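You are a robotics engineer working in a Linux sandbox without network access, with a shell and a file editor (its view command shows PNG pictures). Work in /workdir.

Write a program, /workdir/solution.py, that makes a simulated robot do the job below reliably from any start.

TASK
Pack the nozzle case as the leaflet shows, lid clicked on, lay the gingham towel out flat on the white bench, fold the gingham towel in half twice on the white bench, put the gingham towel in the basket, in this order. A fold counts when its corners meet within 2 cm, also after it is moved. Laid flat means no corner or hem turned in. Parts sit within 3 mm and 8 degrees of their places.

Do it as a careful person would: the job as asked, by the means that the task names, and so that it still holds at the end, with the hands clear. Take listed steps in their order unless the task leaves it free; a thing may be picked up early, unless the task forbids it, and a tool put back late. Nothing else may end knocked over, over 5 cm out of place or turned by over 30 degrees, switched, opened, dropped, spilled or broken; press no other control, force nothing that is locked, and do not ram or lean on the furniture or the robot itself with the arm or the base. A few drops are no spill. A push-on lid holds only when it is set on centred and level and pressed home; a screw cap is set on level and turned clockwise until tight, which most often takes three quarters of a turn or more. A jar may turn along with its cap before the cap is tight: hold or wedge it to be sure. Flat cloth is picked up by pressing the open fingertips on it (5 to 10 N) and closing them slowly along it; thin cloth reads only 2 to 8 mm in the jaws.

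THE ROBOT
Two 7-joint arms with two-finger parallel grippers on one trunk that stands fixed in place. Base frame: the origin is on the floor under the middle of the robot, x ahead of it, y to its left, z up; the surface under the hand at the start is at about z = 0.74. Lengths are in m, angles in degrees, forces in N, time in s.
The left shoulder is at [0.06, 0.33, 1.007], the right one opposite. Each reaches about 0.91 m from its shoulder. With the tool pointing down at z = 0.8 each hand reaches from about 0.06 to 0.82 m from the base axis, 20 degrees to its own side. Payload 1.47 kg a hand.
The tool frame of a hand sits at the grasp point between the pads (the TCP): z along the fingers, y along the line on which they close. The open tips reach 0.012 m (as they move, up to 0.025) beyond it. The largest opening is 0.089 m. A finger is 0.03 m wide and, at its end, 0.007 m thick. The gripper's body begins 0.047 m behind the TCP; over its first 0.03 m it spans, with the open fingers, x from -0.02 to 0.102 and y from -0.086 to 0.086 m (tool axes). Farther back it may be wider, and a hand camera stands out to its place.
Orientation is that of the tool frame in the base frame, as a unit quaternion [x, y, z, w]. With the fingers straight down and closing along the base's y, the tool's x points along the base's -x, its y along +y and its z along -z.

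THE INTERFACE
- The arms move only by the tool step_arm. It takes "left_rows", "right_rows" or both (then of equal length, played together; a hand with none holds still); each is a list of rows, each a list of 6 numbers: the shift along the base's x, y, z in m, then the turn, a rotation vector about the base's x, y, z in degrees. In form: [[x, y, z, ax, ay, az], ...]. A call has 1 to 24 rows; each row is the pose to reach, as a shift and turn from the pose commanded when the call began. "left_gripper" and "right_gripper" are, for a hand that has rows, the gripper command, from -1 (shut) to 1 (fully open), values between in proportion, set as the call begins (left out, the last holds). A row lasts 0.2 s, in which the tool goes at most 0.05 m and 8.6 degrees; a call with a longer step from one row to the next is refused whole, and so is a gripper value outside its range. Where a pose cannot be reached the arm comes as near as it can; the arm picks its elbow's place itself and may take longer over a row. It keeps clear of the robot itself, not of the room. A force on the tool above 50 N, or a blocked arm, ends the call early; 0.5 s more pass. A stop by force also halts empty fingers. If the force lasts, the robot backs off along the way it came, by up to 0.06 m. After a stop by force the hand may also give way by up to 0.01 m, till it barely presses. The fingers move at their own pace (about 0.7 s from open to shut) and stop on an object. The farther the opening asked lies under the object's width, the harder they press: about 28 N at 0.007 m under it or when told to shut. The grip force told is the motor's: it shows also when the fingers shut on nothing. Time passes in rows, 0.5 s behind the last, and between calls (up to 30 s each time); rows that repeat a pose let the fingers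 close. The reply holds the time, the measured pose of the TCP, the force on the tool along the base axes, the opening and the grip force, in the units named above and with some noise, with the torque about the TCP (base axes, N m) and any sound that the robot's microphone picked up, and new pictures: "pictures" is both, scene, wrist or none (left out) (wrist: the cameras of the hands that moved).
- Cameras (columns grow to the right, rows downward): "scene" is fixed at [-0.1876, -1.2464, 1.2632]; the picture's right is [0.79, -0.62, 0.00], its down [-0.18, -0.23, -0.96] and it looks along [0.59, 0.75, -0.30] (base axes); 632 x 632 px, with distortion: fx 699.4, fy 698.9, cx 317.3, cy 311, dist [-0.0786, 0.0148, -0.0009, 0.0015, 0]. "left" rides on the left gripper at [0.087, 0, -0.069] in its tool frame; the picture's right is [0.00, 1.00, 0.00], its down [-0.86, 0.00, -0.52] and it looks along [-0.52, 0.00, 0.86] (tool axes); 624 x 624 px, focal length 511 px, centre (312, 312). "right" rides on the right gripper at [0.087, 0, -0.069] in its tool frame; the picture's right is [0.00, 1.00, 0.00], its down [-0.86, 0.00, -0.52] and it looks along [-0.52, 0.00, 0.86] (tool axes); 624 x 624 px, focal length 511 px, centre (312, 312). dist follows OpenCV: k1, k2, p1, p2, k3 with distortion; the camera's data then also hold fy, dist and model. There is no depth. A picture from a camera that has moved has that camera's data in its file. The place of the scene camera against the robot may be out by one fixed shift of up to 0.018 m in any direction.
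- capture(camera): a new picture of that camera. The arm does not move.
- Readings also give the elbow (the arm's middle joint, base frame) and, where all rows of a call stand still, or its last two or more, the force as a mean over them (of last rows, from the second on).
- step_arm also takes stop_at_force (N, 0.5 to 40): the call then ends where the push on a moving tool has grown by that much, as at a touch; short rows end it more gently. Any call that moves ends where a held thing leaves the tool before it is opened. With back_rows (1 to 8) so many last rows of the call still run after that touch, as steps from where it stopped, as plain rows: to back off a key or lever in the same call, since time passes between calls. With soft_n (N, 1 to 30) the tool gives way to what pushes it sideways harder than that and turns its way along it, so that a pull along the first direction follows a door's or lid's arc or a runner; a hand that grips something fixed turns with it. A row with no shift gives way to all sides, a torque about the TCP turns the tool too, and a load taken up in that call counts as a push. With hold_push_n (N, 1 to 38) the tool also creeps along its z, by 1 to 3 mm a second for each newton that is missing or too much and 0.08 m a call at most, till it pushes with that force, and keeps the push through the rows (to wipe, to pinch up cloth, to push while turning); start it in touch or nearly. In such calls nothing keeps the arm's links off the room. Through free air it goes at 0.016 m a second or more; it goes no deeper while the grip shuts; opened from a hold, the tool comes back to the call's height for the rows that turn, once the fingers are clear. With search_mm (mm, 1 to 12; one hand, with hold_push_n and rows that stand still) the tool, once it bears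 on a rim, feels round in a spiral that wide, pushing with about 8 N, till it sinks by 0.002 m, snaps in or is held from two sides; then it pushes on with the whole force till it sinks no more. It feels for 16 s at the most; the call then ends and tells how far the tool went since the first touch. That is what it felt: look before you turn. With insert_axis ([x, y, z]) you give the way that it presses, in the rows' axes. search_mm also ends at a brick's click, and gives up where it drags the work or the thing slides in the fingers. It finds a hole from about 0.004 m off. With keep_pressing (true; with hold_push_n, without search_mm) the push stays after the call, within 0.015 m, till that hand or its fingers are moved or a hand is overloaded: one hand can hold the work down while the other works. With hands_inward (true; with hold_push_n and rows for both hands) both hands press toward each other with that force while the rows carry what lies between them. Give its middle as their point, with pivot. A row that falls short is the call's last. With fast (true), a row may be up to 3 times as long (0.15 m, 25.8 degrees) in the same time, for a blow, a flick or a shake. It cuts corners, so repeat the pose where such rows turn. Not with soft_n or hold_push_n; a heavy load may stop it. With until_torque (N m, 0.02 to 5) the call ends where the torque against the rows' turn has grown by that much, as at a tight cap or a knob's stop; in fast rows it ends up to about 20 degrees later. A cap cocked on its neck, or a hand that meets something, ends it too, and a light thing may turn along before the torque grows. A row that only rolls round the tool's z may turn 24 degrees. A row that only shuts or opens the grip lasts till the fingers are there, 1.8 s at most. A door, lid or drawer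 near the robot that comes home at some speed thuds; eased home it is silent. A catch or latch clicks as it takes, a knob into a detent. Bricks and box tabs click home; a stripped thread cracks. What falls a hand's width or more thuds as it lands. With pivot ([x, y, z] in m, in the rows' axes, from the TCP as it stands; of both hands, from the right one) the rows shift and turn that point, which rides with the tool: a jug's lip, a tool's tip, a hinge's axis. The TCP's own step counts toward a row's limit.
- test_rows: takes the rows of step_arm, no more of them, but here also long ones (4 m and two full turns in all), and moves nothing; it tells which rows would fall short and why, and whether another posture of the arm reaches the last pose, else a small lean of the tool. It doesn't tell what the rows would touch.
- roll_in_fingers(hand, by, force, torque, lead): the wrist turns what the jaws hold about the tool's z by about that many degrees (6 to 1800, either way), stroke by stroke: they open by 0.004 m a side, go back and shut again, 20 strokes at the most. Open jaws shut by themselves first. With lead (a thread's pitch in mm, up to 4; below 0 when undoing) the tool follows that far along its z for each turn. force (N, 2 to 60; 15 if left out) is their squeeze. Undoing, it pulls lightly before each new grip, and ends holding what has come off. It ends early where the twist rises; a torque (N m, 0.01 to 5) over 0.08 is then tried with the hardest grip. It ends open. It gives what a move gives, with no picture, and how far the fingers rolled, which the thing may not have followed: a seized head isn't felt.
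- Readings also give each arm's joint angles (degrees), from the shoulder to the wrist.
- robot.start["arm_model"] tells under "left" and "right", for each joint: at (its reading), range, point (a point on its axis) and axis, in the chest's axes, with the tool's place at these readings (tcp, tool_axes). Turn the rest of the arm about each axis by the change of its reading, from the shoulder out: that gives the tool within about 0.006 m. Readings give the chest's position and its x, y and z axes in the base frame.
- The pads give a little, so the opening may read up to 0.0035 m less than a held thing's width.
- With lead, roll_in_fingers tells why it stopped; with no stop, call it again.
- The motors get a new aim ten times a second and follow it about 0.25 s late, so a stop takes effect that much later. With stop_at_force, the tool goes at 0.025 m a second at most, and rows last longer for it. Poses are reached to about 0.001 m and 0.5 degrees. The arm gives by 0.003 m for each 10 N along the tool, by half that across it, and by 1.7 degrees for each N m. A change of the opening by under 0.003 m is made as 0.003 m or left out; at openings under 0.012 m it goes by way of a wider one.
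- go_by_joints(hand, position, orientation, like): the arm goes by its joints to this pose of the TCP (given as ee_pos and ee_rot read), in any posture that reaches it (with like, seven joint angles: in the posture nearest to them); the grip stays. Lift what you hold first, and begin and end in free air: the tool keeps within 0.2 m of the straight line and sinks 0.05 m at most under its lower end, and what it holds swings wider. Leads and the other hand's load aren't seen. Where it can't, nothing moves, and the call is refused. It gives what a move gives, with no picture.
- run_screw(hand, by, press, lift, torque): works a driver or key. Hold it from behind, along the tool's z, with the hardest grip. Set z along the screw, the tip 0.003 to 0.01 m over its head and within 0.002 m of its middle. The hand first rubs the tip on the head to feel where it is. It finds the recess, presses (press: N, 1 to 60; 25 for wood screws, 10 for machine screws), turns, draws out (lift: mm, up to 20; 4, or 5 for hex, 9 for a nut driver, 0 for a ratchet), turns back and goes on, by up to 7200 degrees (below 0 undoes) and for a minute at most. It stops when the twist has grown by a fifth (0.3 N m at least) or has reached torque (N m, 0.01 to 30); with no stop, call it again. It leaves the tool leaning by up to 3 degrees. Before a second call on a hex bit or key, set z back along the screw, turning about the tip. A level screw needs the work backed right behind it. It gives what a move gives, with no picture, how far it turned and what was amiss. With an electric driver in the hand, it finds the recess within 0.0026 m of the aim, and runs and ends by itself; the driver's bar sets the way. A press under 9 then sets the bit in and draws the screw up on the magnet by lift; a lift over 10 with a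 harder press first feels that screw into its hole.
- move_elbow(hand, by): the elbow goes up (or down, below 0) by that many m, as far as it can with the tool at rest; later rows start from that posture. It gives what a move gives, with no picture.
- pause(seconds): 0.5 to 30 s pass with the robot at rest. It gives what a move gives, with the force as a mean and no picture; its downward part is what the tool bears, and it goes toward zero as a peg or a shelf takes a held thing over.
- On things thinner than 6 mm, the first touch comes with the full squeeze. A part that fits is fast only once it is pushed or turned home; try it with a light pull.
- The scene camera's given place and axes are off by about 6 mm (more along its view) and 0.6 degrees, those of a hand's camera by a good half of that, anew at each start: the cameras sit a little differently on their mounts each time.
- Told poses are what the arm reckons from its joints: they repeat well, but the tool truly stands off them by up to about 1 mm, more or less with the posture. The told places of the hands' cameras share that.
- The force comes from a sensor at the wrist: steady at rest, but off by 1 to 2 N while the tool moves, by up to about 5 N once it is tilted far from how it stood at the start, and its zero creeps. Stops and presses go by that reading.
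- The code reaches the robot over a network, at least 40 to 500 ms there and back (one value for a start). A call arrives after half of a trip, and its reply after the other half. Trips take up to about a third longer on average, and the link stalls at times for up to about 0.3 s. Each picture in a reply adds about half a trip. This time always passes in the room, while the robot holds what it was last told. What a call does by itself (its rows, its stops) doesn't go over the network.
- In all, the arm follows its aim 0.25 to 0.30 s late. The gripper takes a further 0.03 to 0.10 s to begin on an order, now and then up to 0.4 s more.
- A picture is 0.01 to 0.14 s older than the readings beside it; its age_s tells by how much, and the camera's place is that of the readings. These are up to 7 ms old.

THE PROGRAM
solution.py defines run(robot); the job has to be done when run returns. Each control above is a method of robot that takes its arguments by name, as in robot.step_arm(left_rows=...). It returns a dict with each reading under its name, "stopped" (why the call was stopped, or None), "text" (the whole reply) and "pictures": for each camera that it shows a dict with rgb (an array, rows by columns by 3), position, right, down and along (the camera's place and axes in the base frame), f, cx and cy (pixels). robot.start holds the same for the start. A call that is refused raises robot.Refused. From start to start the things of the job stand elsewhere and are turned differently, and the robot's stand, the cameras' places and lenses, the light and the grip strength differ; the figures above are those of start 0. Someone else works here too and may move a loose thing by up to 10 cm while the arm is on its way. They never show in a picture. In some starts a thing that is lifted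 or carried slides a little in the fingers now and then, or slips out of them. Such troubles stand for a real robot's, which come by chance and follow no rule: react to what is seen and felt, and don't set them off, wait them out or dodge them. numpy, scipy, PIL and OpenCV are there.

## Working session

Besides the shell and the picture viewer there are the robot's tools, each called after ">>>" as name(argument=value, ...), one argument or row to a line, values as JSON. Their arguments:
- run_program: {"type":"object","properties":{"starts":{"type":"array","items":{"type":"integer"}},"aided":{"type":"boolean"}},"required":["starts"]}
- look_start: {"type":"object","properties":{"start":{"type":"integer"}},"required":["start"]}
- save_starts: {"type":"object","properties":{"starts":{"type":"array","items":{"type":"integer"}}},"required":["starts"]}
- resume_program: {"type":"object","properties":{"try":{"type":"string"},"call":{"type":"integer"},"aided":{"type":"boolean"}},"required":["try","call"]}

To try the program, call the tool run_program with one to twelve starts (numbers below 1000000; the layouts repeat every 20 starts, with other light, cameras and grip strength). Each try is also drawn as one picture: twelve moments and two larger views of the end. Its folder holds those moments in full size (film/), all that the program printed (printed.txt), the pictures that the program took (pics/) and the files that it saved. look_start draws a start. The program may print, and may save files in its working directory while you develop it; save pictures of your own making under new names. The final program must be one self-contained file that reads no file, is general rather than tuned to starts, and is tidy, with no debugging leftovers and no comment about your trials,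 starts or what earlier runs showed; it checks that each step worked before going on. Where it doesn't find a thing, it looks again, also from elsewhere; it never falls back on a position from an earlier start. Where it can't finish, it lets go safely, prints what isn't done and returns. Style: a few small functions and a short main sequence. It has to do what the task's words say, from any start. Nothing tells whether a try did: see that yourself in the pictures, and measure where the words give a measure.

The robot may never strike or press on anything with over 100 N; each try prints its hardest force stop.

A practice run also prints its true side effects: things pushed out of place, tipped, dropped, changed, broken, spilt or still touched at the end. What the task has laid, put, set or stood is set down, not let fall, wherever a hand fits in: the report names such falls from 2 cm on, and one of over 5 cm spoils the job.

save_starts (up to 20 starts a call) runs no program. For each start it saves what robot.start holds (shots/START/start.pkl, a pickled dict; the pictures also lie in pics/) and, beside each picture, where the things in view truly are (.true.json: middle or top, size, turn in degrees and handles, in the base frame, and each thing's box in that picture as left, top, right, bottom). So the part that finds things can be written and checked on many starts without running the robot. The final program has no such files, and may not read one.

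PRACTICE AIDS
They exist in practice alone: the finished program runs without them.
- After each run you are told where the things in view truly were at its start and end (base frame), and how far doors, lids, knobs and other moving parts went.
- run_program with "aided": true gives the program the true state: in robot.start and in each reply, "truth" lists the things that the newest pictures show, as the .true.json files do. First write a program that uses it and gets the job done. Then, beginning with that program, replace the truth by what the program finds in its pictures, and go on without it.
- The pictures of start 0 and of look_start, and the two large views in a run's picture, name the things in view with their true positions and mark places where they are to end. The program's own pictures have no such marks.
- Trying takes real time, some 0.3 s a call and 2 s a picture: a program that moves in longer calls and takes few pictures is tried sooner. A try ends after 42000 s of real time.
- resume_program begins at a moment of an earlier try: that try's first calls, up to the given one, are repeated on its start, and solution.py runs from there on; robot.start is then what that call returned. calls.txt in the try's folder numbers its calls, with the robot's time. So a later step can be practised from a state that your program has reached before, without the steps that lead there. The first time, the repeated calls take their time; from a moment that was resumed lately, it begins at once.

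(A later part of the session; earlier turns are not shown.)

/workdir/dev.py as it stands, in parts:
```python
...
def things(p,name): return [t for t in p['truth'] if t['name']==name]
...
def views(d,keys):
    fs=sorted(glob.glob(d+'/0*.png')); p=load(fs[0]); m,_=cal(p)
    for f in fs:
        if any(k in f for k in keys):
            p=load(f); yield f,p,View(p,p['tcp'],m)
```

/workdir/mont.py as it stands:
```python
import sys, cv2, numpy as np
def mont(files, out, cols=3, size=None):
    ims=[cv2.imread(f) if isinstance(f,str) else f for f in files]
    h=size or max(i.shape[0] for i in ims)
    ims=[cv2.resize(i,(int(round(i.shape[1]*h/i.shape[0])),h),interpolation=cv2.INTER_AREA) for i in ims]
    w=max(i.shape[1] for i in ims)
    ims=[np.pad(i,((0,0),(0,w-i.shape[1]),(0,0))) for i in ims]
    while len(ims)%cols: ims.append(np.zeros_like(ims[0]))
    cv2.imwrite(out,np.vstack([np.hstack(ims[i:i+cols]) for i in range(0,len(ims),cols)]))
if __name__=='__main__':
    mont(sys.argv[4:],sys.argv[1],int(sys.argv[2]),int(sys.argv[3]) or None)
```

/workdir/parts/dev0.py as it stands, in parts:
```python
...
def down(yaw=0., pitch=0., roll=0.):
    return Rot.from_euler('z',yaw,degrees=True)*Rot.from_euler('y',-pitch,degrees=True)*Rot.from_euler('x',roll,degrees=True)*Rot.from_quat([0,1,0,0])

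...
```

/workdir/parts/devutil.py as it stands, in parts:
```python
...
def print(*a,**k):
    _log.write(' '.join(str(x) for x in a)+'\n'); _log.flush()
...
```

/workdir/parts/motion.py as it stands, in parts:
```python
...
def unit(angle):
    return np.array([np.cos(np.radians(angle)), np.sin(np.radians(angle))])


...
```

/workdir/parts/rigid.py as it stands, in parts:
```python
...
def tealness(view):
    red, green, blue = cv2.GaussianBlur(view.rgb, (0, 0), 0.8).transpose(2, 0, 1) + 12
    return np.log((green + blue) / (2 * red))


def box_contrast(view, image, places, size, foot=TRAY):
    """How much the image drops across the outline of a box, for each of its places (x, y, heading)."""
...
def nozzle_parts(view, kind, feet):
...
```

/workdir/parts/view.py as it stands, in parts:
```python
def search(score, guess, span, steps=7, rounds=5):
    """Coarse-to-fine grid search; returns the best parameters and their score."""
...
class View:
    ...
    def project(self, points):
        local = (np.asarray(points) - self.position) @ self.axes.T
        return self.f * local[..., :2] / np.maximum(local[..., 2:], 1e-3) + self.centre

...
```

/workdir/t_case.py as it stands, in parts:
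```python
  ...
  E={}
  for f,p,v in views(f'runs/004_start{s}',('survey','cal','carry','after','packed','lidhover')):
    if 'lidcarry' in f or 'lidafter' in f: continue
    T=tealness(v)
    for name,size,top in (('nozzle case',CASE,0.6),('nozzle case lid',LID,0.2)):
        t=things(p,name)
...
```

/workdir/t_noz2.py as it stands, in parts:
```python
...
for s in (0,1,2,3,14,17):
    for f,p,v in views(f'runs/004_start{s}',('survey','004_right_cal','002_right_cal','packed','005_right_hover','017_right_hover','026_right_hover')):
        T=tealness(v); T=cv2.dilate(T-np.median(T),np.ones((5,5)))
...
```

View /workdir/v/a.png

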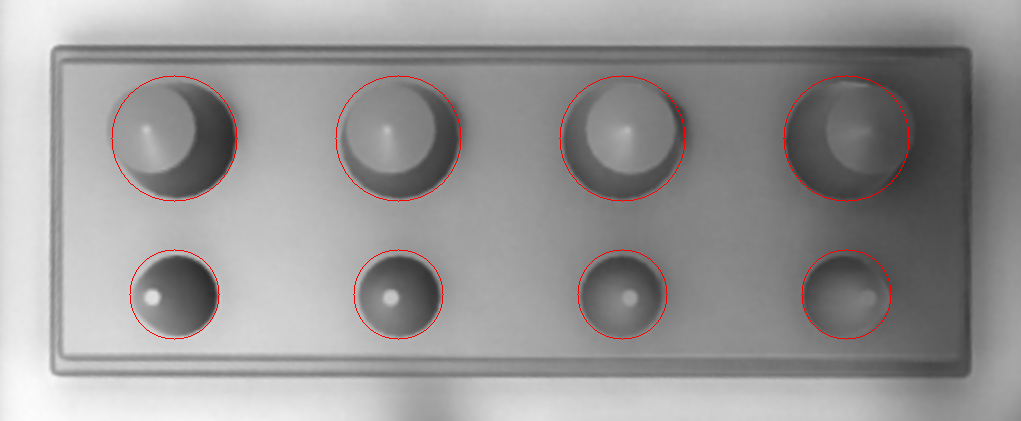

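```bash
cd /workdir; cat > t_held1.py <<'EOF'
exec(open('dev.py').read())
X=np.arange(-0.015,0.0151,0.00025)
for w in ([0,1,0,0,0],[0.3,1,-0.5,0,0]):
 for s in (0,1,2,3,14,17):
    print(s,end=': ')
    for f,p,v in views(f'runs/004_start{s}',('_carry',)):
        for t in [t for t in p['truth'] if 'piping' in t['name'] and t['centre'][2]>0.795]:
            K=LARGE if 'large' in t['name'] else SMALL
            d=p['turn'].inv().apply(np.r_[t['centre'][:2],t['foot_top_z'][0]]-p['tcp'])*1000
            z=K.grip+((0.0212 if K is LARGE else 0.015)-p['last']['right_opening'])*2.4
            S=nozzle_parts(v,K,p['tcp']+p['turn'].apply(np.c_[X,0*X,0*X+z]))@w; i=S.argmax()
            print(f"{K.name[0]}({X[i]*1000-d[0]:.1f} q{S[i]:.2f}/{S[np.abs(X-X[i])>0.004].max():.2f})",end=' ')
    print()
# seated / empty separation in 'after','carry' and 'packed' pictures
R={}
for s in (0,1,2,3,14,17):
    for f,p,v in views(f'runs/004_start{s}',('_after','survey','packed','004_right_cal')):
        t=things(p,'nozzle case')[0]; T=tealness(v)
        r,q=search(lambda P:np.clip(box_contrast(v,T,P,CASE)[0],-.6,.6).sum(1),np.r_[t['centre'][:2],t['yaw']],np.array([0.005,0.005,3]))
        for K in (LARGE,SMALL):
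            for k in range(4):
                g=r[:2]+K.row*unit(r[2]+90)+(k-1.5)*0.0372*unit(r[2]); u=v.project(np.r_[g,0.79])
                if u.min()<30 or u.max()>594: continue
                on=any(np.linalg.norm(n['centre'][:2]-g)<0.005 and n['foot_top_z'][0]<0.76 for n in things(p,K.name+' piping nozzle'))
                m,q=search(lambda P:nozzle_parts(v,K,np.c_[P,np.full(len(P),0.756)])@W,g,0.002,rounds=2)
                R.setdefault((K.name,'_after' in f,on),[]).append(np.r_[q,nozzle_parts(v,K,np.r_[m,0.756][None])[0],(m-g)*1000])
for k in sorted(R): a=np.array(R[k]); print(k,len(a),'min',a.min(0),'max',a.max(0))
EOF
python3 t_held1.py
```

```text
0: l(-0.2 q0.90/0.82) l(0.2 q0.86/0.83) l(1.0 q0.88/0.83) l(0.5 q0.91/0.81) s(-0.7 q0.97/0.82) s(0.5 q0.98/0.82) s(1.2 q0.97/0.80) s(1.5 q0.98/0.82) 
1: l(-1.1 q0.83/0.70) l(-1.1 q0.85/0.76) l(-1.3 q0.81/0.66) l(-2.3 q0.79/0.63) s(-0.5 q1.00/0.91) s(-5.0 q0.97/0.96) 
2: l(-0.9 q0.88/0.74) l(-1.7 q0.84/0.73) l(-0.9 q0.91/0.80) l(-0.9 q0.86/0.72) s(-1.0 q0.99/0.83) s(-0.3 q1.00/0.86) s(-0.5 q1.00/0.82) s(0.3 q1.00/0.89) 
3: l(-0.2 q0.87/0.74) l(-0.9 q0.90/0.72) l(-0.2 q0.89/0.79) l(-1.8 q0.91/0.77) s(0.1 q1.00/0.84) s(-0.5 q1.00/0.85) s(-1.0 q1.00/0.83) s(-1.1 q0.97/0.84) 
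14: l(-0.2 q0.85/0.77) l(-1.2 q0.88/0.81) l(-0.8 q0.90/0.78) l(-1.4 q0.89/0.73) s(0.4 q0.98/0.84) s(0.8 q1.00/0.85) s(-1.3 q0.99/0.86) s(0.3 q0.93/0.82) 
17: l(-1.5 q0.88/0.76) l(-1.8 q0.87/0.80) l(-2.1 q0.89/0.78) l(-2.0 q0.87/0.74) s(-1.0 q1.00/0.90) s(-1.8 q0.96/0.88) s(-1.0 q0.99/0.85) s(-1.0 q1.00/0.86) 
0: l(-4.4 q0.70/0.44) l(-4.3 q0.78/0.41) l(-4.0 q0.68/0.41) l(-5.0 q0.79/0.39) s(-0.4 q0.96/0.23) s(-0.2 q1.03/0.30) s(0.7 q1.06/0.26) s(1.2 q0.96/0.22) 
1: l(-3.6 q0.71/0.30) l(-5.1 q0.70/0.61) l(-4.5 q0.66/0.32) l(-4.3 q0.60/0.45) s(-0.2 q1.06/0.53) s(-5.0 q1.12/0.68) 
2: l(-4.4 q0.58/0.48) l(-6.2 q0.64/0.57) l(-1.1 q0.62/0.60) l(-0.9 q0.57/0.53) s(-1.0 q1.08/0.37) s(-0.3 q1.12/0.36) s(-0.7 q1.11/0.32) s(0.5 q1.09/0.29) 
3: l(-3.7 q0.72/0.30) l(-4.6 q0.68/0.53) l(-4.2 q0.73/0.45) l(-5.8 q0.69/0.47) s(-0.1 q1.09/0.41) s(-0.5 q0.98/0.38) s(-1.0 q1.09/0.38) s(-0.6 q1.05/0.29) 
14: l(-3.0 q0.69/0.40) l(-6.0 q0.78/0.51) l(-5.5 q0.75/0.69) l(-6.1 q0.64/0.61) s(0.4 q1.09/0.42) s(0.8 q1.11/0.35) s(-1.3 q1.03/0.41) s(0.3 q1.07/0.40) 
17: l(-0.5 q0.58/0.55) l(-6.3 q0.76/0.49) l(-5.8 q0.63/0.59) l(-6.5 q0.63/0.58) s(-1.2 q1.08/0.42) s(-1.8 q1.08/0.36) s(-1.0 q1.12/0.42) s(-1.3 q1.03/0.30) 
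('large', False, False) 48 min [-0.37 -0.34  0.15  0.18  0.05  0.12 -2.71 -2.71] max [0.53 0.47 0.75 0.47 0.43 0.37 2.71 2.48]
('large', False, True) 24 min [ 1.89  0.96  0.84  0.12  0.72  0.12 -1.38 -0.9 ] max [2.17 1.   1.   0.33 0.97 0.39 0.24 2.  ]
('large', True, False) 30 min [-0.34 -0.43  0.12  0.1   0.1   0.1  -2.05 -2.71] max [1.15 0.91 0.36 0.3  0.46 0.35 2.71 2.71]
('large', True, True) 134 min [ 1.57  0.88  0.57  0.09  0.53  0.14 -2.48 -2.48] max [2.15 1.   0.97 0.36 0.94 0.45 0.24 2.71]
('small', False, False) 51 min [ 0.11 -0.34  0.2   0.12  0.2   0.08 -2.71 -2.71] max [1.35 0.69 0.78 0.33 0.9  0.47 2.71 2.71]
('small', False, True) 21 min [ 1.92  1.    0.84  0.17  0.81  0.07 -2.   -1.33] max [2.23 1.   1.   0.46 1.   0.3  0.9  1.33]
('small', True, False) 120 min [-0.19 -0.16  0.03  0.02  0.02  0.   -2.71 -2.71] max [0.11 0.03 0.34 0.28 0.22 0.76 2.71 2.71]
('small', True, True) 48 min [ 2.08  1.    0.92  0.09  0.87  0.22 -2.24 -1.1 ] max [2.31 1.   1.   0.25 1.   0.42 0.67 1.57]
```

```bash
cd /workdir; cp parts/motion.py parts/motion_v2.py; mkdir -p src; cat > src/a_head.py <<'EOF'
"""Packs the nozzle case, then spreads the gingham towel, folds it twice and lays it in the basket."""
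from collections import namedtuple
from itertools import product

import cv2
import numpy as np
from scipy.ndimage import map_coordinates
from scipy.spatial.transform import Rotation

BENCH = 0.74
WIDE = 0.089
BOTH, LEFT, RIGHT = ("left", "right"), ("left",), ("right",)
SHOULDER = {"left": np.array([0.06, 0.33, 1.007]), "right": np.array([0.06, -0.33, 1.007])}
MOUNT = np.array([0.0, -0.0388, -0.104])


class Setback(Exception):
    """A step did not go as planned; the caller looks again and tries anew."""


# ---------------------------------------------------------------- geometry

def unit(angle):
    return np.stack([np.cos(np.radians(angle)), np.sin(np.radians(angle))], -1)


def heading(v):
    return np.degrees(np.arctan2(v[1], v[0]))


def wrap(angle, about=0.0, period=360.0):
    return about + (angle - about + period / 2) % period - period / 2


def at_height(xy, z):
    return np.concatenate([xy, np.broadcast_to(z, np.shape(xy)[:-1])[..., None]], -1)


def pose(xy, z, yaw=180.0, pitch=0.0):
    """Tool pose; the camera faces towards yaw, and a pitch of -31 makes it look straight down."""
    return np.array([xy[0], xy[1], z, yaw, pitch, 0.0])


def overhead(xy, z):
    """The pose that puts the hand's camera straight over a point, at this height."""
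    return pose(np.asarray(xy) - [0.039, 0], z - 0.104, 180, -31)


def rotation(p):
    return Rotation.from_euler("ZYX", [p[3], -p[4], p[5]], degrees=True) * Rotation.from_quat([0, 1, 0, 0])


def leaned(hand, p):
    """The pose with the tool leaned outwards as far as the arm needs to reach it."""
    out = heading(p[:2] - SHOULDER[hand][:2])
    for lean in range(0, 50, 2):
        q = p + np.r_[0, 0, 0, 0, lean * unit(out - p[3])]
        along = rotation(q).apply([0, 0, 1])
        wrist = q[:3] - 0.247 * along - SHOULDER[hand]
        if np.hypot(wrist @ along, np.linalg.norm(np.cross(wrist, along)) - 0.076) < 0.63:
            break
    return q


def search(score, guess, span, steps=7, rounds=5):
    """Coarse-to-fine grid search; returns the best parameters and their score."""
    grid = np.array(list(product(np.linspace(-1, 1, steps), repeat=len(guess))))
    for level in range(rounds):
        tries = guess + grid * span * (2.5 / steps) ** level
        scores = score(tries)
        guess = tries[np.argmax(scores)]
    return guess, scores.max()


EOF
cat > src/b_arms.py <<'EOF'
# ---------------------------------------------------------------- cameras and arms

class View:
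    """One picture of a hand camera, which stands off the TCP by mount (in the camera's axes)."""

    def __init__(self, picture, tcp, mount):
        self.rgb = picture["rgb"].astype(np.float32)
        self.grey = self.rgb.mean(2)
        self.axes = np.array([picture["right"], picture["down"], picture["along"]])
        self.position = tcp + mount @ self.axes
        self.f, self.centre = picture["f"], np.array([picture["cx"], picture["cy"]]) - 0.5

    def project(self, points):
        local = (points - self.position) @ self.axes.T
        return self.f * local[..., :2] / np.maximum(local[..., 2:], 1e-3) + self.centre

    def sees(self, points, margin=0):
        return np.all(np.abs(self.project(points) - self.centre) < self.centre - margin, -1)

    def sample(self, image, points):
        pixels = self.project(points)
        return map_coordinates(image, [pixels[..., 1], pixels[..., 0]], order=1, mode="nearest")

    def on_plane(self, pixels, z):
        rays = at_height((pixels - self.centre) / self.f, 1.0) @ self.axes
        return self.position[:2] + rays[..., :2] * (z - self.position[2]) / np.minimum(rays[..., 2:], -1e-3)


def fit_mount(picture, tcp, turn):
    """Where the hand's camera really sits, from the outline of the wide open fingers."""
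    view, along = View(picture, tcp, MOUNT), np.linspace(0.15, 0.9, 12)[:, None]
    edge = np.array([-0.015, 0.045, 0.012]) + np.vstack([along * [0.03, 0, 0], along * [0, 0, -0.012]])
    edge = np.vstack([edge, edge * [1, -1, 1]])
    outward = np.tile(np.repeat([[0, 0, 1.0], [-1, 0, 0]], 12, 0), (2, 1))
    points = np.array([tcp + turn.apply(edge + outward * d / 1000) for d in (0.4, 1.2, 4, -0.4, -1.2, -4)])
    dark = np.median(view.sample(view.grey, tcp + turn.apply(edge * [0.3, 1, 0])))
    light = np.clip((view.grey - dark) / (dark + 30), 0.2, 1.2)

    def score(mounts):
        values = view.sample(light, points - ((mounts - MOUNT) @ view.axes)[:, None, None])
        return (values[:, :3] - values[:, 3:]).mean((1, 2))
    return search(score, MOUNT, np.array([0.008, 0.008, 0.014]), steps=9)


class Arms:
    """Absolute poses and calibrated pictures on top of the robot's relative rows."""

    def __init__(self, robot):
        self.robot, self.last = robot, robot.start
        self.yaw = {"left": 180 + self.last["left_joint angles"][6], "right": 180 - self.last["right_joint angles"][6]}
        self.mount = {hand: (MOUNT, 0.0) for hand in BOTH}
        for hand in BOTH:
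            if hand in self.last["pictures"]:
                self.view(hand)

    def at(self, hand):
        turn = Rotation.from_quat(self.last[hand + "_ee_rot"]) * Rotation.from_quat([0, 1, 0, 0]).inv()
        yaw, pitch, roll = turn.as_euler("ZYX", degrees=True)
        return np.r_[self.last[hand + "_ee_pos"], wrap(yaw, self.yaw[hand]), -pitch, roll]

    def opening(self, hand):
        return self.last[hand + "_opening"]

    def view(self, hand):
        picture, here = self.last["pictures"][hand], self.at(hand)
        if self.opening(hand) > WIDE - 0.001 and self.mount[hand][1] < 0.9:
            self.mount[hand] = max(self.mount[hand], fit_mount(picture, here[:3], rotation(here)), key=lambda m: m[1])
        return View(picture, here[:3], self.mount[hand][0])

    def look(self, hand):
        self.hold([hand], pictures="wrist")
        return self.view(hand)

    def play(self, rows, width=None, **options):
        """Plays equally long lists of poses; tells whether a touch that was asked for ended them."""
        for first in range(0, len(next(iter(rows.values()))), 24):
            call = dict(options)
            for hand, poses in rows.items():
                here, part = self.at(hand), poses[first:first + 24]
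                call[hand + "_rows"] = [
                    np.r_[p[:3] - here[:3], (rotation(p) * rotation(here).inv()).as_rotvec(degrees=True)].tolist()
                    for p in part]
                if width is not None:
                    call[hand + "_gripper"] = float(np.clip(2 * width / WIDE - 1, -1, 1))
            self.last = self.robot.step_arm(**call)
            self.yaw.update({hand: self.at(hand)[3] for hand in rows})
            stop = self.last["stopped"]
            if stop and "stop_at_force" in options and "changed by" in stop:
                return True
            if stop:
                raise Setback(stop)
            off = max(np.linalg.norm(self.at(h)[:3] - poses[first:first + 24][-1][:3]) for h, poses in rows.items())
            if off > 0.015 and "hold_push_n" not in options:
                raise Setback("a pose was out of reach")
        return False

    def move(self, paths, step=0.048, rest=0, **options):
        """Moves one or both hands in straight lines through a pose or a list of poses."""
        ways = {h: [self.at(h)] + [leaned(h, p) for p in np.atleast_2d(path)] for h, path in paths.items()}
        rows = {hand: [] for hand in ways}
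        for leg in range(1, len(next(iter(ways.values())))):
            spans = [way[leg] - way[leg - 1] for way in ways.values()]
            count = max(max(np.linalg.norm(s[:3]) / step, np.linalg.norm(s[3:]) / 7.0) for s in spans)
            for hand, way in ways.items():
                rows[hand] += list(np.linspace(way[leg - 1], way[leg], max(int(np.ceil(count)), 1) + 1)[1:])
        return self.play({hand: r + r[-1:] * rest for hand, r in rows.items()}, **options)

    def rise(self, hands, by, **options):
        return self.move({hand: self.at(hand) + [0, 0, by, 0, 0, 0] for hand in hands}, **options)

    def hold(self, hands, rows=1, **options):
        return self.play({hand: [self.at(hand)] * rows for hand in hands}, **options)


EOF
```

```text
(no output)
```

```bash
cd /workdir; cat > src/c_case.py <<'EOF'
# ---------------------------------------------------------------- seeing the case, its lid and the nozzles

TRAY, PLATE, CARRY = 0.744, 0.756, 0.85
Box = namedtuple("Box", "name size height tint")
CASE = Box("nozzle case", np.array([0.057, 0.158]), 0.006, (0.55, 9))
LID = Box("lid", np.array([0.056, 0.157]), 0.051, (0.11, 0.55))
Nozzle = namedtuple("Nozzle", "name height tip grip width row")
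LARGE = Nozzle("large nozzle", 0.0325, 0.0063, 0.034, 0.0212, 0.0115)
SMALL = Nozzle("small nozzle", 0.0302, 0.0026, 0.032, 0.015, -0.014)
PEGS = [(kind, along) for kind in (LARGE, SMALL) for along in np.arange(1.5, -2, -1) * 0.0372]


def tealness(view):
    red, green, blue = cv2.GaussianBlur(view.rgb, (0, 0), 0.8).transpose(2, 0, 1) + 12
    teal = np.log((green + blue) / (2 * red))
    return teal - np.percentile(teal[view.grey > np.median(view.grey)], 30)


def box_sides(view, teal, box, places, full, foot=TRAY):
    """How clearly each side of a box shows (0 to 1), for each of its places (x, y, heading)."""
    normal = np.array([[1, 0], [-1, 0], [0, 1], [0, -1]])[:, None]
    rim = (normal + np.abs(normal[..., ::-1]) * np.linspace(-0.85, 0.85, 10)[:, None]) * box.size / 2
    axes = np.stack([unit(places[:, 2]), unit(places[:, 2] + 90)], 1)[:, None]
    rim, normal = places[:, None, None, :2] + rim @ axes, normal @ axes
    z = foot + box.height * (((view.position[:2] - rim) * normal).sum(-1) < 0)
    seen, drop = view.sees(at_height(rim, z), 4), 0
    for d in (0.0005, 0.0015, 0.004):
        inner, outer = (view.sample(teal, at_height(rim + s * d * normal, z)) for s in (-1, 1))
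        drop += np.clip((inner - outer) / full, -1, 1) / 3
    return (drop * seen).sum(-1) / np.maximum(seen.sum(-1), 5)


def fit_box(view, box, guess, span=0.012, full=None):
    """The place of a box near a guess, or None unless a long side and an end show clearly."""
    teal, full = tealness(view), full or 1.4 * box.tint[0]
    place, _ = search(lambda p: box_sides(view, teal, box, p, full).sum(1), guess, np.array([span, span, 6]), steps=9)
    sides = box_sides(view, teal, box, place[None], full)[0]
    return place if min(sides[:2].max(), sides[2:].max()) > 0.45 else None


def find_box(view, box):
    teal = tealness(view)
    mask = cv2.morphologyEx(np.uint8((teal > box.tint[0]) & (teal < box.tint[1])), cv2.MORPH_OPEN, np.ones((5, 5)))
    for outline in sorted(cv2.findContours(mask, cv2.RETR_EXTERNAL, cv2.CHAIN_APPROX_NONE)[0], key=len, reverse=True):
        centre, size, angle = cv2.minAreaRect(np.float32(view.on_plane(outline[:, 0], TRAY + box.height / 2)))
        if np.all(np.abs(np.log((np.sort(size) + 1e-6) / box.size)) < 0.55):
            place = fit_box(view, box, np.r_[centre, wrap(angle + 90 * (size[0] > size[1]), period=180)])
            if place is not None:
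                return place


def tip_score(view, kind, feet):
    """How much the picture looks like an upright nozzle on each foot: a dark hole in a crisp, lone ring."""
    light = np.log(view.grey + 10)
    detail = np.minimum(np.abs(light - cv2.GaussianBlur(light, (0, 0), 2)) / 0.12, 1)
    around = at_height(unit(np.arange(0, 360, 22.5)), 0.0)

    def ring(image, radius):
        return view.sample(image, feet[:, None] + around * radius + [0, 0, kind.height])
    wall = np.maximum(ring(light, kind.tip), ring(light, kind.tip + 0.002))
    dark = np.sort(np.clip((wall - ring(light, 0.4 * kind.tip).mean(1, keepdims=True)) / 0.35, -1, 1))[:, :6]
    crisp = ring(detail, kind.tip) + 0.5 * ring(detail, 0.7 * kind.tip) - ring(detail, kind.tip + 0.003)
    return dark.mean(1) + crisp.mean(1) - 0.3 * ring(light, kind.tip + 0.003).std(1)


def fit_nozzle(view, kind, guess, span, foot=TRAY):
    return search(lambda xy: tip_score(view, kind, at_height(xy, foot)), guess, span, int(span / 0.0005) | 5, 2)


def loose_nozzle(view, kind, case, not_at):
    """The clearest nozzle of a kind that stands beside the case, or None."""
    spots = view.on_plane(np.mgrid[24:600:2, 24:600:2].reshape(2, -1).T, TRAY + kind.height)
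    local = (spots - case[:2]) @ unit(case[2] + np.array([0, 90])).T
    free = np.any(np.abs(local) > CASE.size / 2 + 0.01, 1)
    for spot in not_at:
        free &= np.linalg.norm(spots - spot, axis=1) > 0.008
    scores = tip_score(view, kind, at_height(spots[free], TRAY))
    return spots[free][np.argmax(scores)] if scores.max() > 1.7 else None


def peg_at(case, kind, along):
    return case[:2] + kind.row * unit(case[2]) + along * unit(case[2] + 90)


def empty_pegs(view, case):
    return [(kind, along) for kind, along in PEGS
            if fit_nozzle(view, kind, peg_at(case, kind, along), 0.002, PLATE)[1] < 1.55]


# ---------------------------------------------------------------- packing the case

def look_around(arms, near, height, finder, what):
    """Looks down at a point, then from around it, till the finder sees what it is after."""
    for shift in [(0, 0), (-0.08, 0.1), (-0.08, -0.1), (0.08, -0.1), (0.08, 0.1)]:
        arms.move({"right": overhead(np.add(near[:2], shift), BENCH + height)})
        view = arms.look("right")
        found = finder(view)
        if found is not None:
            return found, view
    raise Setback(f"cannot see the {what}")


def survey_case(arms, near):
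    """Finds the case again and looks at it from straight above."""
    for _ in range(3):
        aim = near[:2] - [0.06, 0]
        near, view = look_around(arms, aim, 0.33, lambda v: find_box(v, CASE), CASE.name)
        if np.linalg.norm(view.position[:2] - near[:2]) < 0.09:
            break
    return near, view


def pick_nozzle(arms, kind, spot, yaw):
    """Takes the nozzle seen at a spot; returns where it stood, or None if it is not there."""
    for _ in range(3):
        arms.move({"right": pose(spot, 0.835, yaw)}, width=kind.width + 0.013)
        spot, score = fit_nozzle(arms.look("right"), kind, spot, 0.012)
        if score < 1.5:
            return None
        if np.linalg.norm(spot - arms.at("right")[:2]) < 0.004:
            break
    arms.move({"right": [pose(spot, 0.815, yaw), pose(spot, TRAY + kind.grip, yaw)]})
    arms.hold(RIGHT, width=0)
    taken = abs(arms.opening("right") - kind.width) < 0.003
    if not taken:
        arms.hold(RIGHT, width=kind.width + 0.013)
    arms.move({"right": pose(spot, CARRY, yaw)})
    return spot if taken else None


def held_foot(arms, view, kind):
    """Where the held nozzle's foot is, from the TCP; the cone reads thinner as it slides down."""
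    if arms.opening("right") < kind.width - 0.008:
        raise Setback(f"the {kind.name} slipped out")
    here, slides = arms.at("right"), np.linspace(-0.014, 0.014, 57)
    feet = at_height(slides[:, None] * unit(here[3]), 2.4 * (arms.opening("right") - kind.width) - kind.grip)
    best = np.argmax(tip_score(view, kind, here[:3] + feet))
    return feet[best] * ([1, 1, 1] if abs(slides[best] - slides[28] - (kind is LARGE) * 0.003) > 0.004 else [0, 0, 1])


def set_nozzle(arms, xy, z, foot):
    """Lowers the held nozzle till it touches; tells how far above z its foot stopped."""
    yaw = arms.at("right")[3]
    arms.move({"right": pose(xy - foot[:2], z + 0.025 - foot[2], yaw)})
    arms.move({"right": pose(xy - foot[:2], z - 0.007 - foot[2], yaw)}, step=0.005, stop_at_force=3)
    return arms.at("right")[2] + foot[2] - z


def let_go(arms, hands, by=0.008, height=0.06):
    arms.hold(hands, width=max(arms.opening(hand) for hand in hands) + by)
    arms.rise(hands, height)


def seat_nozzle(arms, kind, along, case, origin):
    """Carries the held nozzle to its peg; one that does not go on is put back where it stood."""
    for _ in range(4):
        arms.move({"right": pose(peg_at(case, kind, along), CARRY, case[2] + 180)})
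        view = arms.look("right")
        foot, seen = held_foot(arms, view, kind), fit_box(view, CASE, case)
        case = survey_case(arms, case)[0] if seen is None else seen
        if seen is not None and np.linalg.norm(peg_at(case, kind, along) - arms.at("right")[:2]) < 0.005:
            if set_nozzle(arms, peg_at(case, kind, along), PLATE, foot) < 0.011:
                return let_go(arms, RIGHT)
            arms.rise(RIGHT, 0.03)
    arms.move({"right": pose(origin, CARRY, case[2] + 180)})
    set_nozzle(arms, origin, TRAY, held_foot(arms, arms.look("right"), kind))
    let_go(arms, RIGHT)


def pack_nozzles(arms):
    """Fills the pegs in the leaflet's order, large nozzles first; returns the place of the case."""
    case, _ = look_around(arms, (0.5, -0.33), 0.5, lambda v: find_box(v, CASE), CASE.name)
    not_at = []
    for _ in range(16):
        arms.move({"right": overhead(case[:2] - [0.06, 0], BENCH + 0.33)}, width=WIDE)
        case, view = survey_case(arms, case)
        empty = empty_pegs(view, case)
        if not empty:
            return case
        kind, along = empty[0]
        spot = loose_nozzle(view, kind, case, not_at)
        if spot is None:
            spot, _ = look_around(arms, case[:2] - 0.12 * unit(case[2]), 0.28,
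                                  lambda v: loose_nozzle(v, kind, case, not_at), kind.name)
        origin = pick_nozzle(arms, kind, spot, case[2] + 180)
        if origin is None:
            not_at = not_at[-1:] + [spot]
        else:
            not_at = []
            seat_nozzle(arms, kind, along, case, origin)
    raise Setback("the nozzles do not all sit on their pegs")


def pick_lid(arms, lid, foot):
    """Takes the lid across its width, a little off its middle so that the camera sees its end."""
    yaw = wrap(lid[2] + 90, 150, 180)
    grip = lid[:2] - 0.005 * unit(yaw)
    arms.move({"right": [pose(grip, 0.85, yaw), pose(grip, foot + 0.046, yaw)]}, width=0.076)
    arms.hold(RIGHT, width=0)
    if abs(arms.opening("right") - LID.size[0]) > 0.005:
        raise Setback("missed the lid")
    arms.move({"right": pose(grip, 0.86, yaw)})


def align_lid(arms, case):
    """The pose that brings the held lid straight over the case."""
    for _ in range(3):
        yaw = wrap(case[2] + 90, 150, 180)
        arms.move({"right": pose(case[:2] - 0.035 * unit(yaw), 0.86, yaw)})
        view, here = arms.look("right"), arms.at("right")
        if arms.opening("right") < LID.size[0] - 0.01:
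            raise Setback("the lid slipped out")
        seen = fit_box(view, CASE, case, full=0.25)
        if seen is not None:
            slides = np.linspace(-0.007, 0.025, 129)
            places = at_height(here[:2] + slides[:, None] * unit(here[3]), here[3] - 90)
            end = box_sides(view, tealness(view), LID, places, 0.25, here[2] - 0.047)[:, 3]
            yaw = wrap(seen[2] + 90, yaw, 180)
            return pose(seen[:2] - slides[np.argmax(end)] * unit(yaw), 0.86, yaw), seen
        arms.move({"right": pose(here[:2], 0.95, yaw)})
        case = survey_case(arms, case)[0]
    raise Setback("lost sight of the case")


def press_lid(arms, case):
    """Presses the middle of the lid with shut fingertips; tells whether it is home."""
    yaw = arms.at("right")[3]
    arms.move({"right": pose(case[:2], 0.85, yaw)})
    arms.move({"right": pose(case[:2], 0.84, yaw)}, width=0, rest=3)
    arms.move({"right": pose(case[:2], 0.815, yaw)}, step=0.005, stop_at_force=4)
    arms.hold(RIGHT, rows=10, hold_push_n=36)
    arms.hold(RIGHT, rows=5, hold_push_n=6)
    top = arms.at("right")[2] - 0.0245
    arms.move({"right": pose(case[:2], 0.87, yaw)})
    return top < TRAY + CASE.height + LID.height + 0.002


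def close_lid(arms, case):
    lid, foot = look_around(arms, case[:2] + 0.04 * unit(case[2]), 0.33, lambda v: find_box(v, LID), LID.name)[0], TRAY
    for _ in range(5):
        arms.move({"right": pose(lid[:2], 0.88, wrap(lid[2] + 90, 150, 180))}, width=WIDE)
        seen = fit_box(arms.look("right"), LID, lid) if foot == TRAY else lid
        if seen is None:
            lid = look_around(arms, lid, 0.33, lambda v: find_box(v, LID), LID.name)[0]
            continue
        pick_lid(arms, seen, foot)
        over, case = align_lid(arms, case)
        arms.move({"right": [over, over - [0, 0, 0.045, 0, 0, 0]]}, step=0.025)
        arms.move({"right": over - [0, 0, 0.075, 0, 0, 0]}, step=0.003, stop_at_force=4)
        arms.hold(RIGHT, rows=4, hold_push_n=12)
        arms.hold(RIGHT, rows=2, hold_push_n=3)
        let_go(arms, RIGHT, by=0.015)
        if press_lid(arms, case):
            return
        lid, foot = case, PLATE
    raise Setback("the lid does not click on")


EOF
cat > devhook.py <<'EOF'
import pickle, os, time, builtins
np.set_printoptions(precision=4, suppress=True, linewidth=200)
START=int(os.getcwd().split('start')[-1].split('_')[0]) if 'start' in os.getcwd() else -1
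T0=time.time(); _log=open('log.txt','a'); _n=[0]; TRUTH={}
def log(*a):
    _log.write(' '.join(str(x) for x in a)+'\n'); _log.flush()
def short(x):
    if isinstance(x,(Arms,View)): return ''
    if hasattr(x,'_fields') and hasattr(x,'name'): return x.name
    if isinstance(x,(tuple,list)): return '('+' '.join(short(y) for y in x)+')'
    if isinstance(x,dict): return '{'+' '.join(k[0]+':'+short(y) for k,y in x.items())+'}'
    if isinstance(x,np.ndarray) and x.size>16: return 'arr'
    if isinstance(x,float): return '%.4f'%x
    if callable(x): return ''
    return str(x).replace('\n','')
def trace(*names):
    for name in names:
        def wrapf(f,name=name):
            def g(*a,**k):
                try: r=f(*a,**k)
                except Exception as e: log('  !',name,short(a),'RAISED',repr(e)[:200]); raise
                log('  >',name,short(a)[:150],'=',short(r)[:300]); return r
            return g
        globals()[name]=wrapf(globals()[name])
_look=Arms.look
def save(self,cam,p,tag):
    _n[0]+=1; name=f'{_n[0]:03d}_{cam}_{tag}'; q=dict(p); rgb=q.pop('rgb'); cv2.imwrite(name+'.png',rgb[...,::-1])
    q['last']={k:x for k,x in self.last.items() if k not in('pictures','truth','text','arm_model')}; q['mount']=self.mount.get(cam); return name,q
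def look(self,hand):
    import sys
    v=_look(self,hand); fr=sys._getframe(1)
    name,q=save(self,hand,self.last['pictures'][hand],fr.f_code.co_name.replace('<','').replace('>','')); q['truth']=self.last.get('truth'); pickle.dump(q,open(name+'.pkl','wb'))
    log('LOOK',name,'t=',self.last['time_s'],'real=%.0f'%(time.time()-T0),'mountq %.2f'%self.mount[hand][1]); logtruth(q['truth'])
    return v
Arms.look=look
def scene(self,tag):
    r=self.robot.capture(camera='scene'); name,q=save(self,'scene',r['pictures']['scene'],tag); q['truth']=r.get('truth'); pickle.dump(q,open(name+'.pkl','wb')); log('SCENE',name); logtruth(q['truth'])
def logtruth(T):
    for t in T or []:
        if t['name']=='gingham towel':
            s=str(t['own_corners'])+' top %s open %s'%(t['top_z'],t['lies_open'])
            if TRUTH.get('towel')!=s: TRUTH['towel']=s; log('     TRUE towel',s)
        elif 'nozzle' in t['name'] and 'leaflet' not in t['name']:
            key=(t['name'],)+tuple(np.round(np.array(t['centre'])/0.004).astype(int))
            if key not in TRUTH: TRUTH[key]=1; log('     TRUE',t['name'],t['centre'],t['yaw'],'tilt',t['tilt'],t['foot_top_z'])
_play=Arms.play
def play(self,rows,width=None,**o):
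    try: return _play(self,rows,width,**o)
    finally:
        l=self.last
        if 'pictures' not in o: log('   ',l['time_s'],*[f"{h[0]}{np.round(self.at(h),4).tolist()[:3]}y{self.at(h)[3]:.0f} F{l[h+'_contact_force']} o{l[h+'_opening']*1000:.1f}" for h in rows],'' if width is None else 'w%.3f'%width,o or '',('STOP '+l['stopped'][:110]) if l['stopped'] else '',*[x for x in l['text'].split('\n') if x.startswith('heard')])
Arms.play=play
EOF
cat > build.py <<'EOF'
import sys,glob
# usage: build.py [dev_main.py]  -> solution.py
src=''.join(open(f).read() for f in sorted(glob.glob('/workdir/src/[a-y]_*.py')))
if len(sys.argv)>1:
    src+=(open('/workdir/src/z_main.py').read() if glob.glob('/workdir/src/z_main.py') else '')+'\n'+open('/workdir/devhook.py').read()+'\n'+open(sys.argv[1]).read()
else: src+=open('/workdir/src/z_main.py').read()
open('/workdir/solution.py','w').write(src); compile(src,'solution.py','exec'); print(len(src.split('\n')),'lines')
EOF
cat > dev.py <<'EOF'
import pickle,sys,glob,time,os
for _f in sorted(glob.glob('/workdir/src/[a-y]_*.py')): exec(open(_f).read())
from mont import mont
np.set_printoptions(precision=2,suppress=True,linewidth=200)
def load(f):
    p=pickle.load(open(f[:-4]+'.pkl','rb')); p['rgb']=cv2.imread(f[:-4]+'.png')[...,::-1]; p['hand']='left' if '_left_' in f else 'right'
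    p['tcp']=np.array(p['last'][p['hand']+'_ee_pos']); p['turn']=Rotation.from_quat(p['last'][p['hand']+'_ee_rot']); return p
def cal(p): return fit_mount(p,p['tcp'],p['turn'])
def things(p,name): return [t for t in p['truth'] if t['name']==name]
def bgr(v,gain=None):
    return np.clip(v.rgb[...,::-1]*(gain or 200/np.percentile(v.grey,90)),0,255).astype(np.uint8).copy()
def dots(im,px,col=(0,0,255),r=1):
    for p in np.reshape(px,(-1,2)):
        if np.all(np.abs(p)<5000): cv2.circle(im,tuple(np.round(p).astype(int).tolist()),r,col,-1)
def views(d,keys):
    fs=sorted(glob.glob(d+'/[0-9]*.png')); m=None
    for f in fs:
        if any(k in f for k in keys) and 'scene' not in f:
            p=load(f)
            if p.get('mount') is None and m is None: m=cal(load([g for g in fs if 'scene' not in g][0]))[0]
            yield f,p,View(p,p['tcp'],p['mount'][0] if p.get('mount') else m)
EOF
cat > t_r.py <<'EOF'
exec(open('dev.py').read())
for s in (0,1,2,3,14,17):
    for f,p,v in views(f'runs/004_start{s}',('survey','packed','lidcarry','lidhover','015_right_carry','005_right_hover','023_right_hover')):
        t0=time.time(); tr=lambda n:np.r_[things(p,n)[0]['centre'][:2],things(p,n)[0]['yaw']+90]
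        err=lambda r,n:None if r is None else (r-tr(n))*[1000,1000,1]
        if 'survey' in f or 'packed' in f:
            c=find_box(v,CASE); l=find_box(v,LID); out=[err(c,'nozzle case'),err(l,'nozzle case lid'),len(empty_pegs(v,c))]
            for K in (LARGE,SMALL):
                n=loose_nozzle(v,K,c,[]); out.append(None if n is None else round(min([np.linalg.norm(n-t['centre'][:2]) for t in things(p,K.name.replace(' ',' piping '))])*1000,1))
        elif 'lidcarry' in f:
            out=[err(fit_box(v,CASE,tr('nozzle case')+[0.005,-0.004,2],full=0.25),'nozzle case')]
            yaw=heading(p['turn'].apply([-1,0,0])); slides=np.linspace(-0.007,0.025,129); places=at_height(p['tcp'][:2]+slides[:,None]*unit(yaw),yaw-90)
            end=box_sides(v,tealness(v),LID,places,0.25,p['tcp'][2]-0.047)[:,3]; out+=[slides[end.argmax()]*1000,end.max(),(tr('nozzle case lid')[:2]-p['tcp'][:2])@unit(yaw)*1000]
        elif 'lidhover' in f: out=[err(fit_box(v,LID,tr('nozzle case lid')+[0.005,-0.004,2]),'nozzle case lid'),fit_box(v,LID,tr('nozzle case lid')+[0.0,0.03,2])]
        elif 'carry' in f: out=[err(fit_box(v,CASE,tr('nozzle case')+d),'nozzle case') for d in ([0.005,-0.004,2],[0,0.03,0],[0.03,0,0],[0,-0.037,0],[0.085,0,0])]
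        else:
            K=LARGE if '005' in f else SMALL; n,q=fit_nozzle(v,K,p['tcp'][:2]+0.004,0.012); out=[(n-p['tcp'][:2])*1000,round(q,2)]
        print(f[14:],*out,'%.1fs'%(time.time()-t0))
EOF
python3 t_r.py
```

```text
Traceback (most recent call last):
  File "/workdir/t_r.py", line 7, in <module>
    c=find_box(v,CASE); l=find_box(v,LID); out=[err(c,'nozzle case'),err(l,'nozzle case lid'),len(empty_pegs(v,c))]
                                                                                                  ~~~~~~~~~~^^^^^
  File "<string>", line 87, in empty_pegs
  File "<string>", line 82, in peg_at
TypeError: 'NoneType' object is not subscriptable
```

```bash
cd /workdir; cat > t_r2.py <<'EOF'
exec(open('dev.py').read())
ims=[]
for s in (0,3,17):
    for f,p,v in views(f'runs/004_start{s}',('survey','lidcarry')):
        T=tealness(v); ims.append(cv2.applyColorMap(np.clip(T*250+30,0,255).astype(np.uint8),cv2.COLORMAP_TURBO))
        c=things(p,'nozzle case')[0]; l=things(p,'nozzle case lid')[0]
        print(v.sample(T,np.array([np.r_[c['centre'][:2],0.756],np.r_[l['centre'][:2],0.79]])))
mont(ims,'v/a.png',6,270)
EOF
python3 t_r2.py
```

```text
[0.47 0.08]
[0.21 0.25]
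[0.49 0.07]
[0.29 0.21]
[0.49 0.08]
[0.26 0.33]
```

View /workdir/v/a.png

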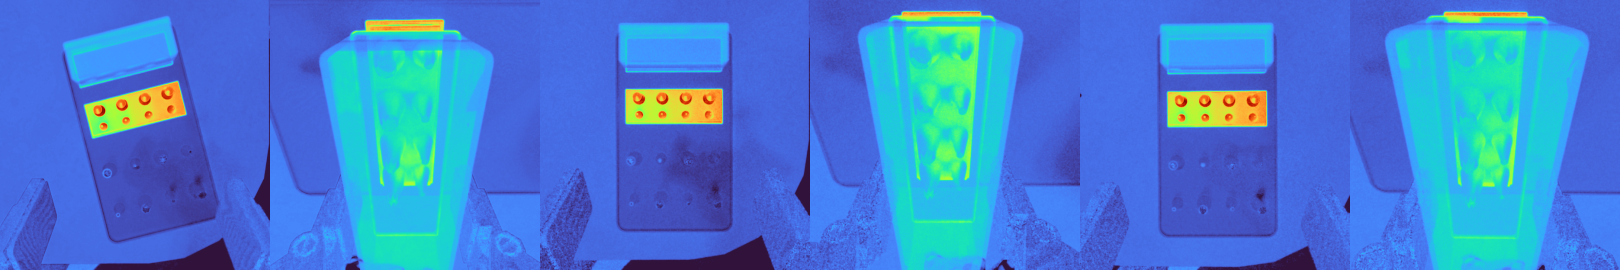

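```bash
cd /workdir; python3 - <<'EOF'
s=open('src/c_case.py').read()
s=s.replace('''Box = namedtuple("Box", "name size height tint")
CASE = Box("nozzle case", np.array([0.057, 0.158]), 0.006, (0.55, 9))
LID = Box("lid", np.array([0.056, 0.157]), 0.051, (0.11, 0.55))''','''Box = namedtuple("Box", "name size height tint contrast")
CASE = Box("nozzle case", np.array([0.057, 0.158]), 0.006, 0.27, 0.45)
LID = Box("lid", np.array([0.056, 0.157]), 0.051, 0.06, 0.13)''')
s=s.replace("full or 1.4 * box.tint[0]","full or box.contrast")
s=s.replace('''    teal = tealness(view)
    mask = cv2.morphologyEx(np.uint8((teal > box.tint[0]) & (teal < box.tint[1])), cv2.MORPH_OPEN, np.ones((5, 5)))
    for outline in sorted(cv2.findContours(mask, cv2.RETR_EXTERNAL, cv2.CHAIN_APPROX_NONE)[0], key=len, reverse=True):
        centre, size, angle = cv2.minAreaRect(np.float32(view.on_plane(outline[:, 0], TRAY + box.height / 2)))
        if np.all(np.abs(np.log((np.sort(size) + 1e-6) / box.size)) < 0.55):
''','''    """The place of the case or of the lid, told apart by how strong their teal is; None if it is not seen."""
    teal = cv2.GaussianBlur(tealness(view), (0, 0), 1.5)
    _, blobs, stats, _ = cv2.connectedComponentsWithStats(np.uint8(teal > box.tint))
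    for blob in np.flatnonzero(stats[1:, cv2.CC_STAT_AREA] > 600) + 1:
        spots = view.on_plane(np.argwhere(blobs == blob)[:, ::-1], TRAY + box.height / 2)
        centre, size, angle = cv2.minAreaRect(np.float32(spots))
        strong = np.median(teal[blobs == blob]) > CASE.tint
        if strong == (box is CASE) and np.all(np.abs(np.log(np.sort(size) / box.size)) < 0.55):
''')
s=s.replace("seen = fit_box(view, CASE, case, full=0.25)","seen = fit_box(view, CASE, case, full=0.12)")
open('src/c_case.py','w').write(s)
EOF
sed -i 's/full=0.25)/full=0.12)/' t_r.py; python3 t_r.py
```

```text
0/001_right_survey.png [1.74 1.11 0.44] [0.82 1.5  0.23] 8 1.4 1.4 1.6s
0/005_right_hover.png [-1.36  1.01] 2.1 0.0s
0/015_right_carry.png [-0.25  1.6   0.3 ] None None None None 0.4s
0/023_right_hover.png [0.31 0.42] 2.36 0.0s
0/029_right_packed.png [1.62 1.33 0.65] [1.55 1.94 0.39] 0 None None 1.5s
0/030_right_lidhover.png [0.76 0.12 0.43] None 0.1s
0/032_right_lidcarry.png [0.55 1.79 0.83] -4.500000000000001 0.7387116909027099 -0.6781494383311474 0.1s
1/001_right_survey.png [ 1.41 -0.58  0.02] [ 0.82 -0.12  0.06] 8 1.9 1.2 1.4s
1/005_right_hover.png [-1.63 -2.15] 2.07 0.0s
1/015_right_carry.png [-0.35 -0.21  0.13] None None None None 0.4s
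1/023_right_hover.png [ 2.63 -8.89] 0.8 0.0s
1/029_right_packed.png [ 1.3  -2.42  0.13] [ 0.3  -0.63  0.28] 3 None None 1.3s
1/030_right_lidhover.png [-0.95 -2.17  0.69] None 0.1s
1/032_right_lidcarry.png [-0.5  -2.23  0.52] -5.25 0.857698917388916 0.23193704964367512 0.1s
2/001_right_survey.png [0.07 0.41 0.2 ] [-0.59  0.65  0.07] 8 1.9 0.9 1.4s
2/005_right_hover.png [-1.78 -0.85] 2.04 0.0s
2/015_right_carry.png [-0.75 -0.23  0.03] None None None None 0.4s
2/023_right_hover.png [ 0.84 -0.55] 2.29 0.0s
2/029_right_packed.png [-0.3   0.26  0.52] [-0.32  1.18  0.19] 0 None None 1.3s
2/030_right_lidhover.png [ 0.5  -1.79  0.11] None 0.1s
2/032_right_lidcarry.png [-0.35  0.06  0.48] -4.0 0.788322114944458 0.9421797427346915 0.1s
3/001_right_survey.png [1.12 0.99 0.07] [1.   0.99 0.07] 8 1.1 0.5 1.4s
3/005_right_hover.png [-0.43 -1.  ] 2.08 0.0s
3/015_right_carry.png [ 0.13 -0.14  0.04] None None None None 0.4s
3/023_right_hover.png [-0.43  0.65] 2.38 0.0s
3/029_right_packed.png [0.71 0.93 0.03] [0.19 0.42 0.11] 0 None None 1.3s
3/030_right_lidhover.png [-0.36 -2.12 -0.15] None 0.1s
3/032_right_lidcarry.png [-0.4   0.58 -0.  ] -3.75 0.8308582305908203 -0.39829539892916976 0.1s
14/001_right_survey.png [-0.94 -0.89 -0.09] [-1.45 -1.13 -0.24] 8 1.6 1.9 1.3s
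14/005_right_hover.png [-0.85 -0.51] 2.18 0.0s
14/015_right_carry.png [-0.15 -0.05 -0.13] None None None None 0.4s
14/023_right_hover.png [ 1.24 -0.8 ] 2.3 0.0s
14/029_right_packed.png [-0.47 -0.41  0.27] [-1.12 -0.34 -0.17] 0 None None 1.2s
14/030_right_lidhover.png [-0.2  -1.2  -0.15] None 0.1s
14/032_right_lidcarry.png [0.19 0.56 0.18] -2.2500000000000004 0.7692458629608154 0.5016857283613622 0.1s
17/001_right_survey.png [ 0.73 -2.57 -0.58] [ 0.63 -2.79 -0.52] 8 1.1 0.8 1.3s
17/005_right_hover.png [-0.88  0.13] 2.09 0.0s
17/015_right_carry.png [ 0.78 -0.79  0.01] None None None None 0.4s
17/023_right_hover.png [-0.48 -0.63] 2.25 0.0s
17/029_right_packed.png [ 0.93 -1.13 -0.34] [ 0.55 -1.58 -0.64] 0 None None 1.3s
17/030_right_lidhover.png [-0.69 -1.99 -0.51] None 0.1s
17/032_right_lidcarry.png [-1.17  0.16 -0.19] -3.75 0.7326619148254394 -0.508412427385291 0.1s
```

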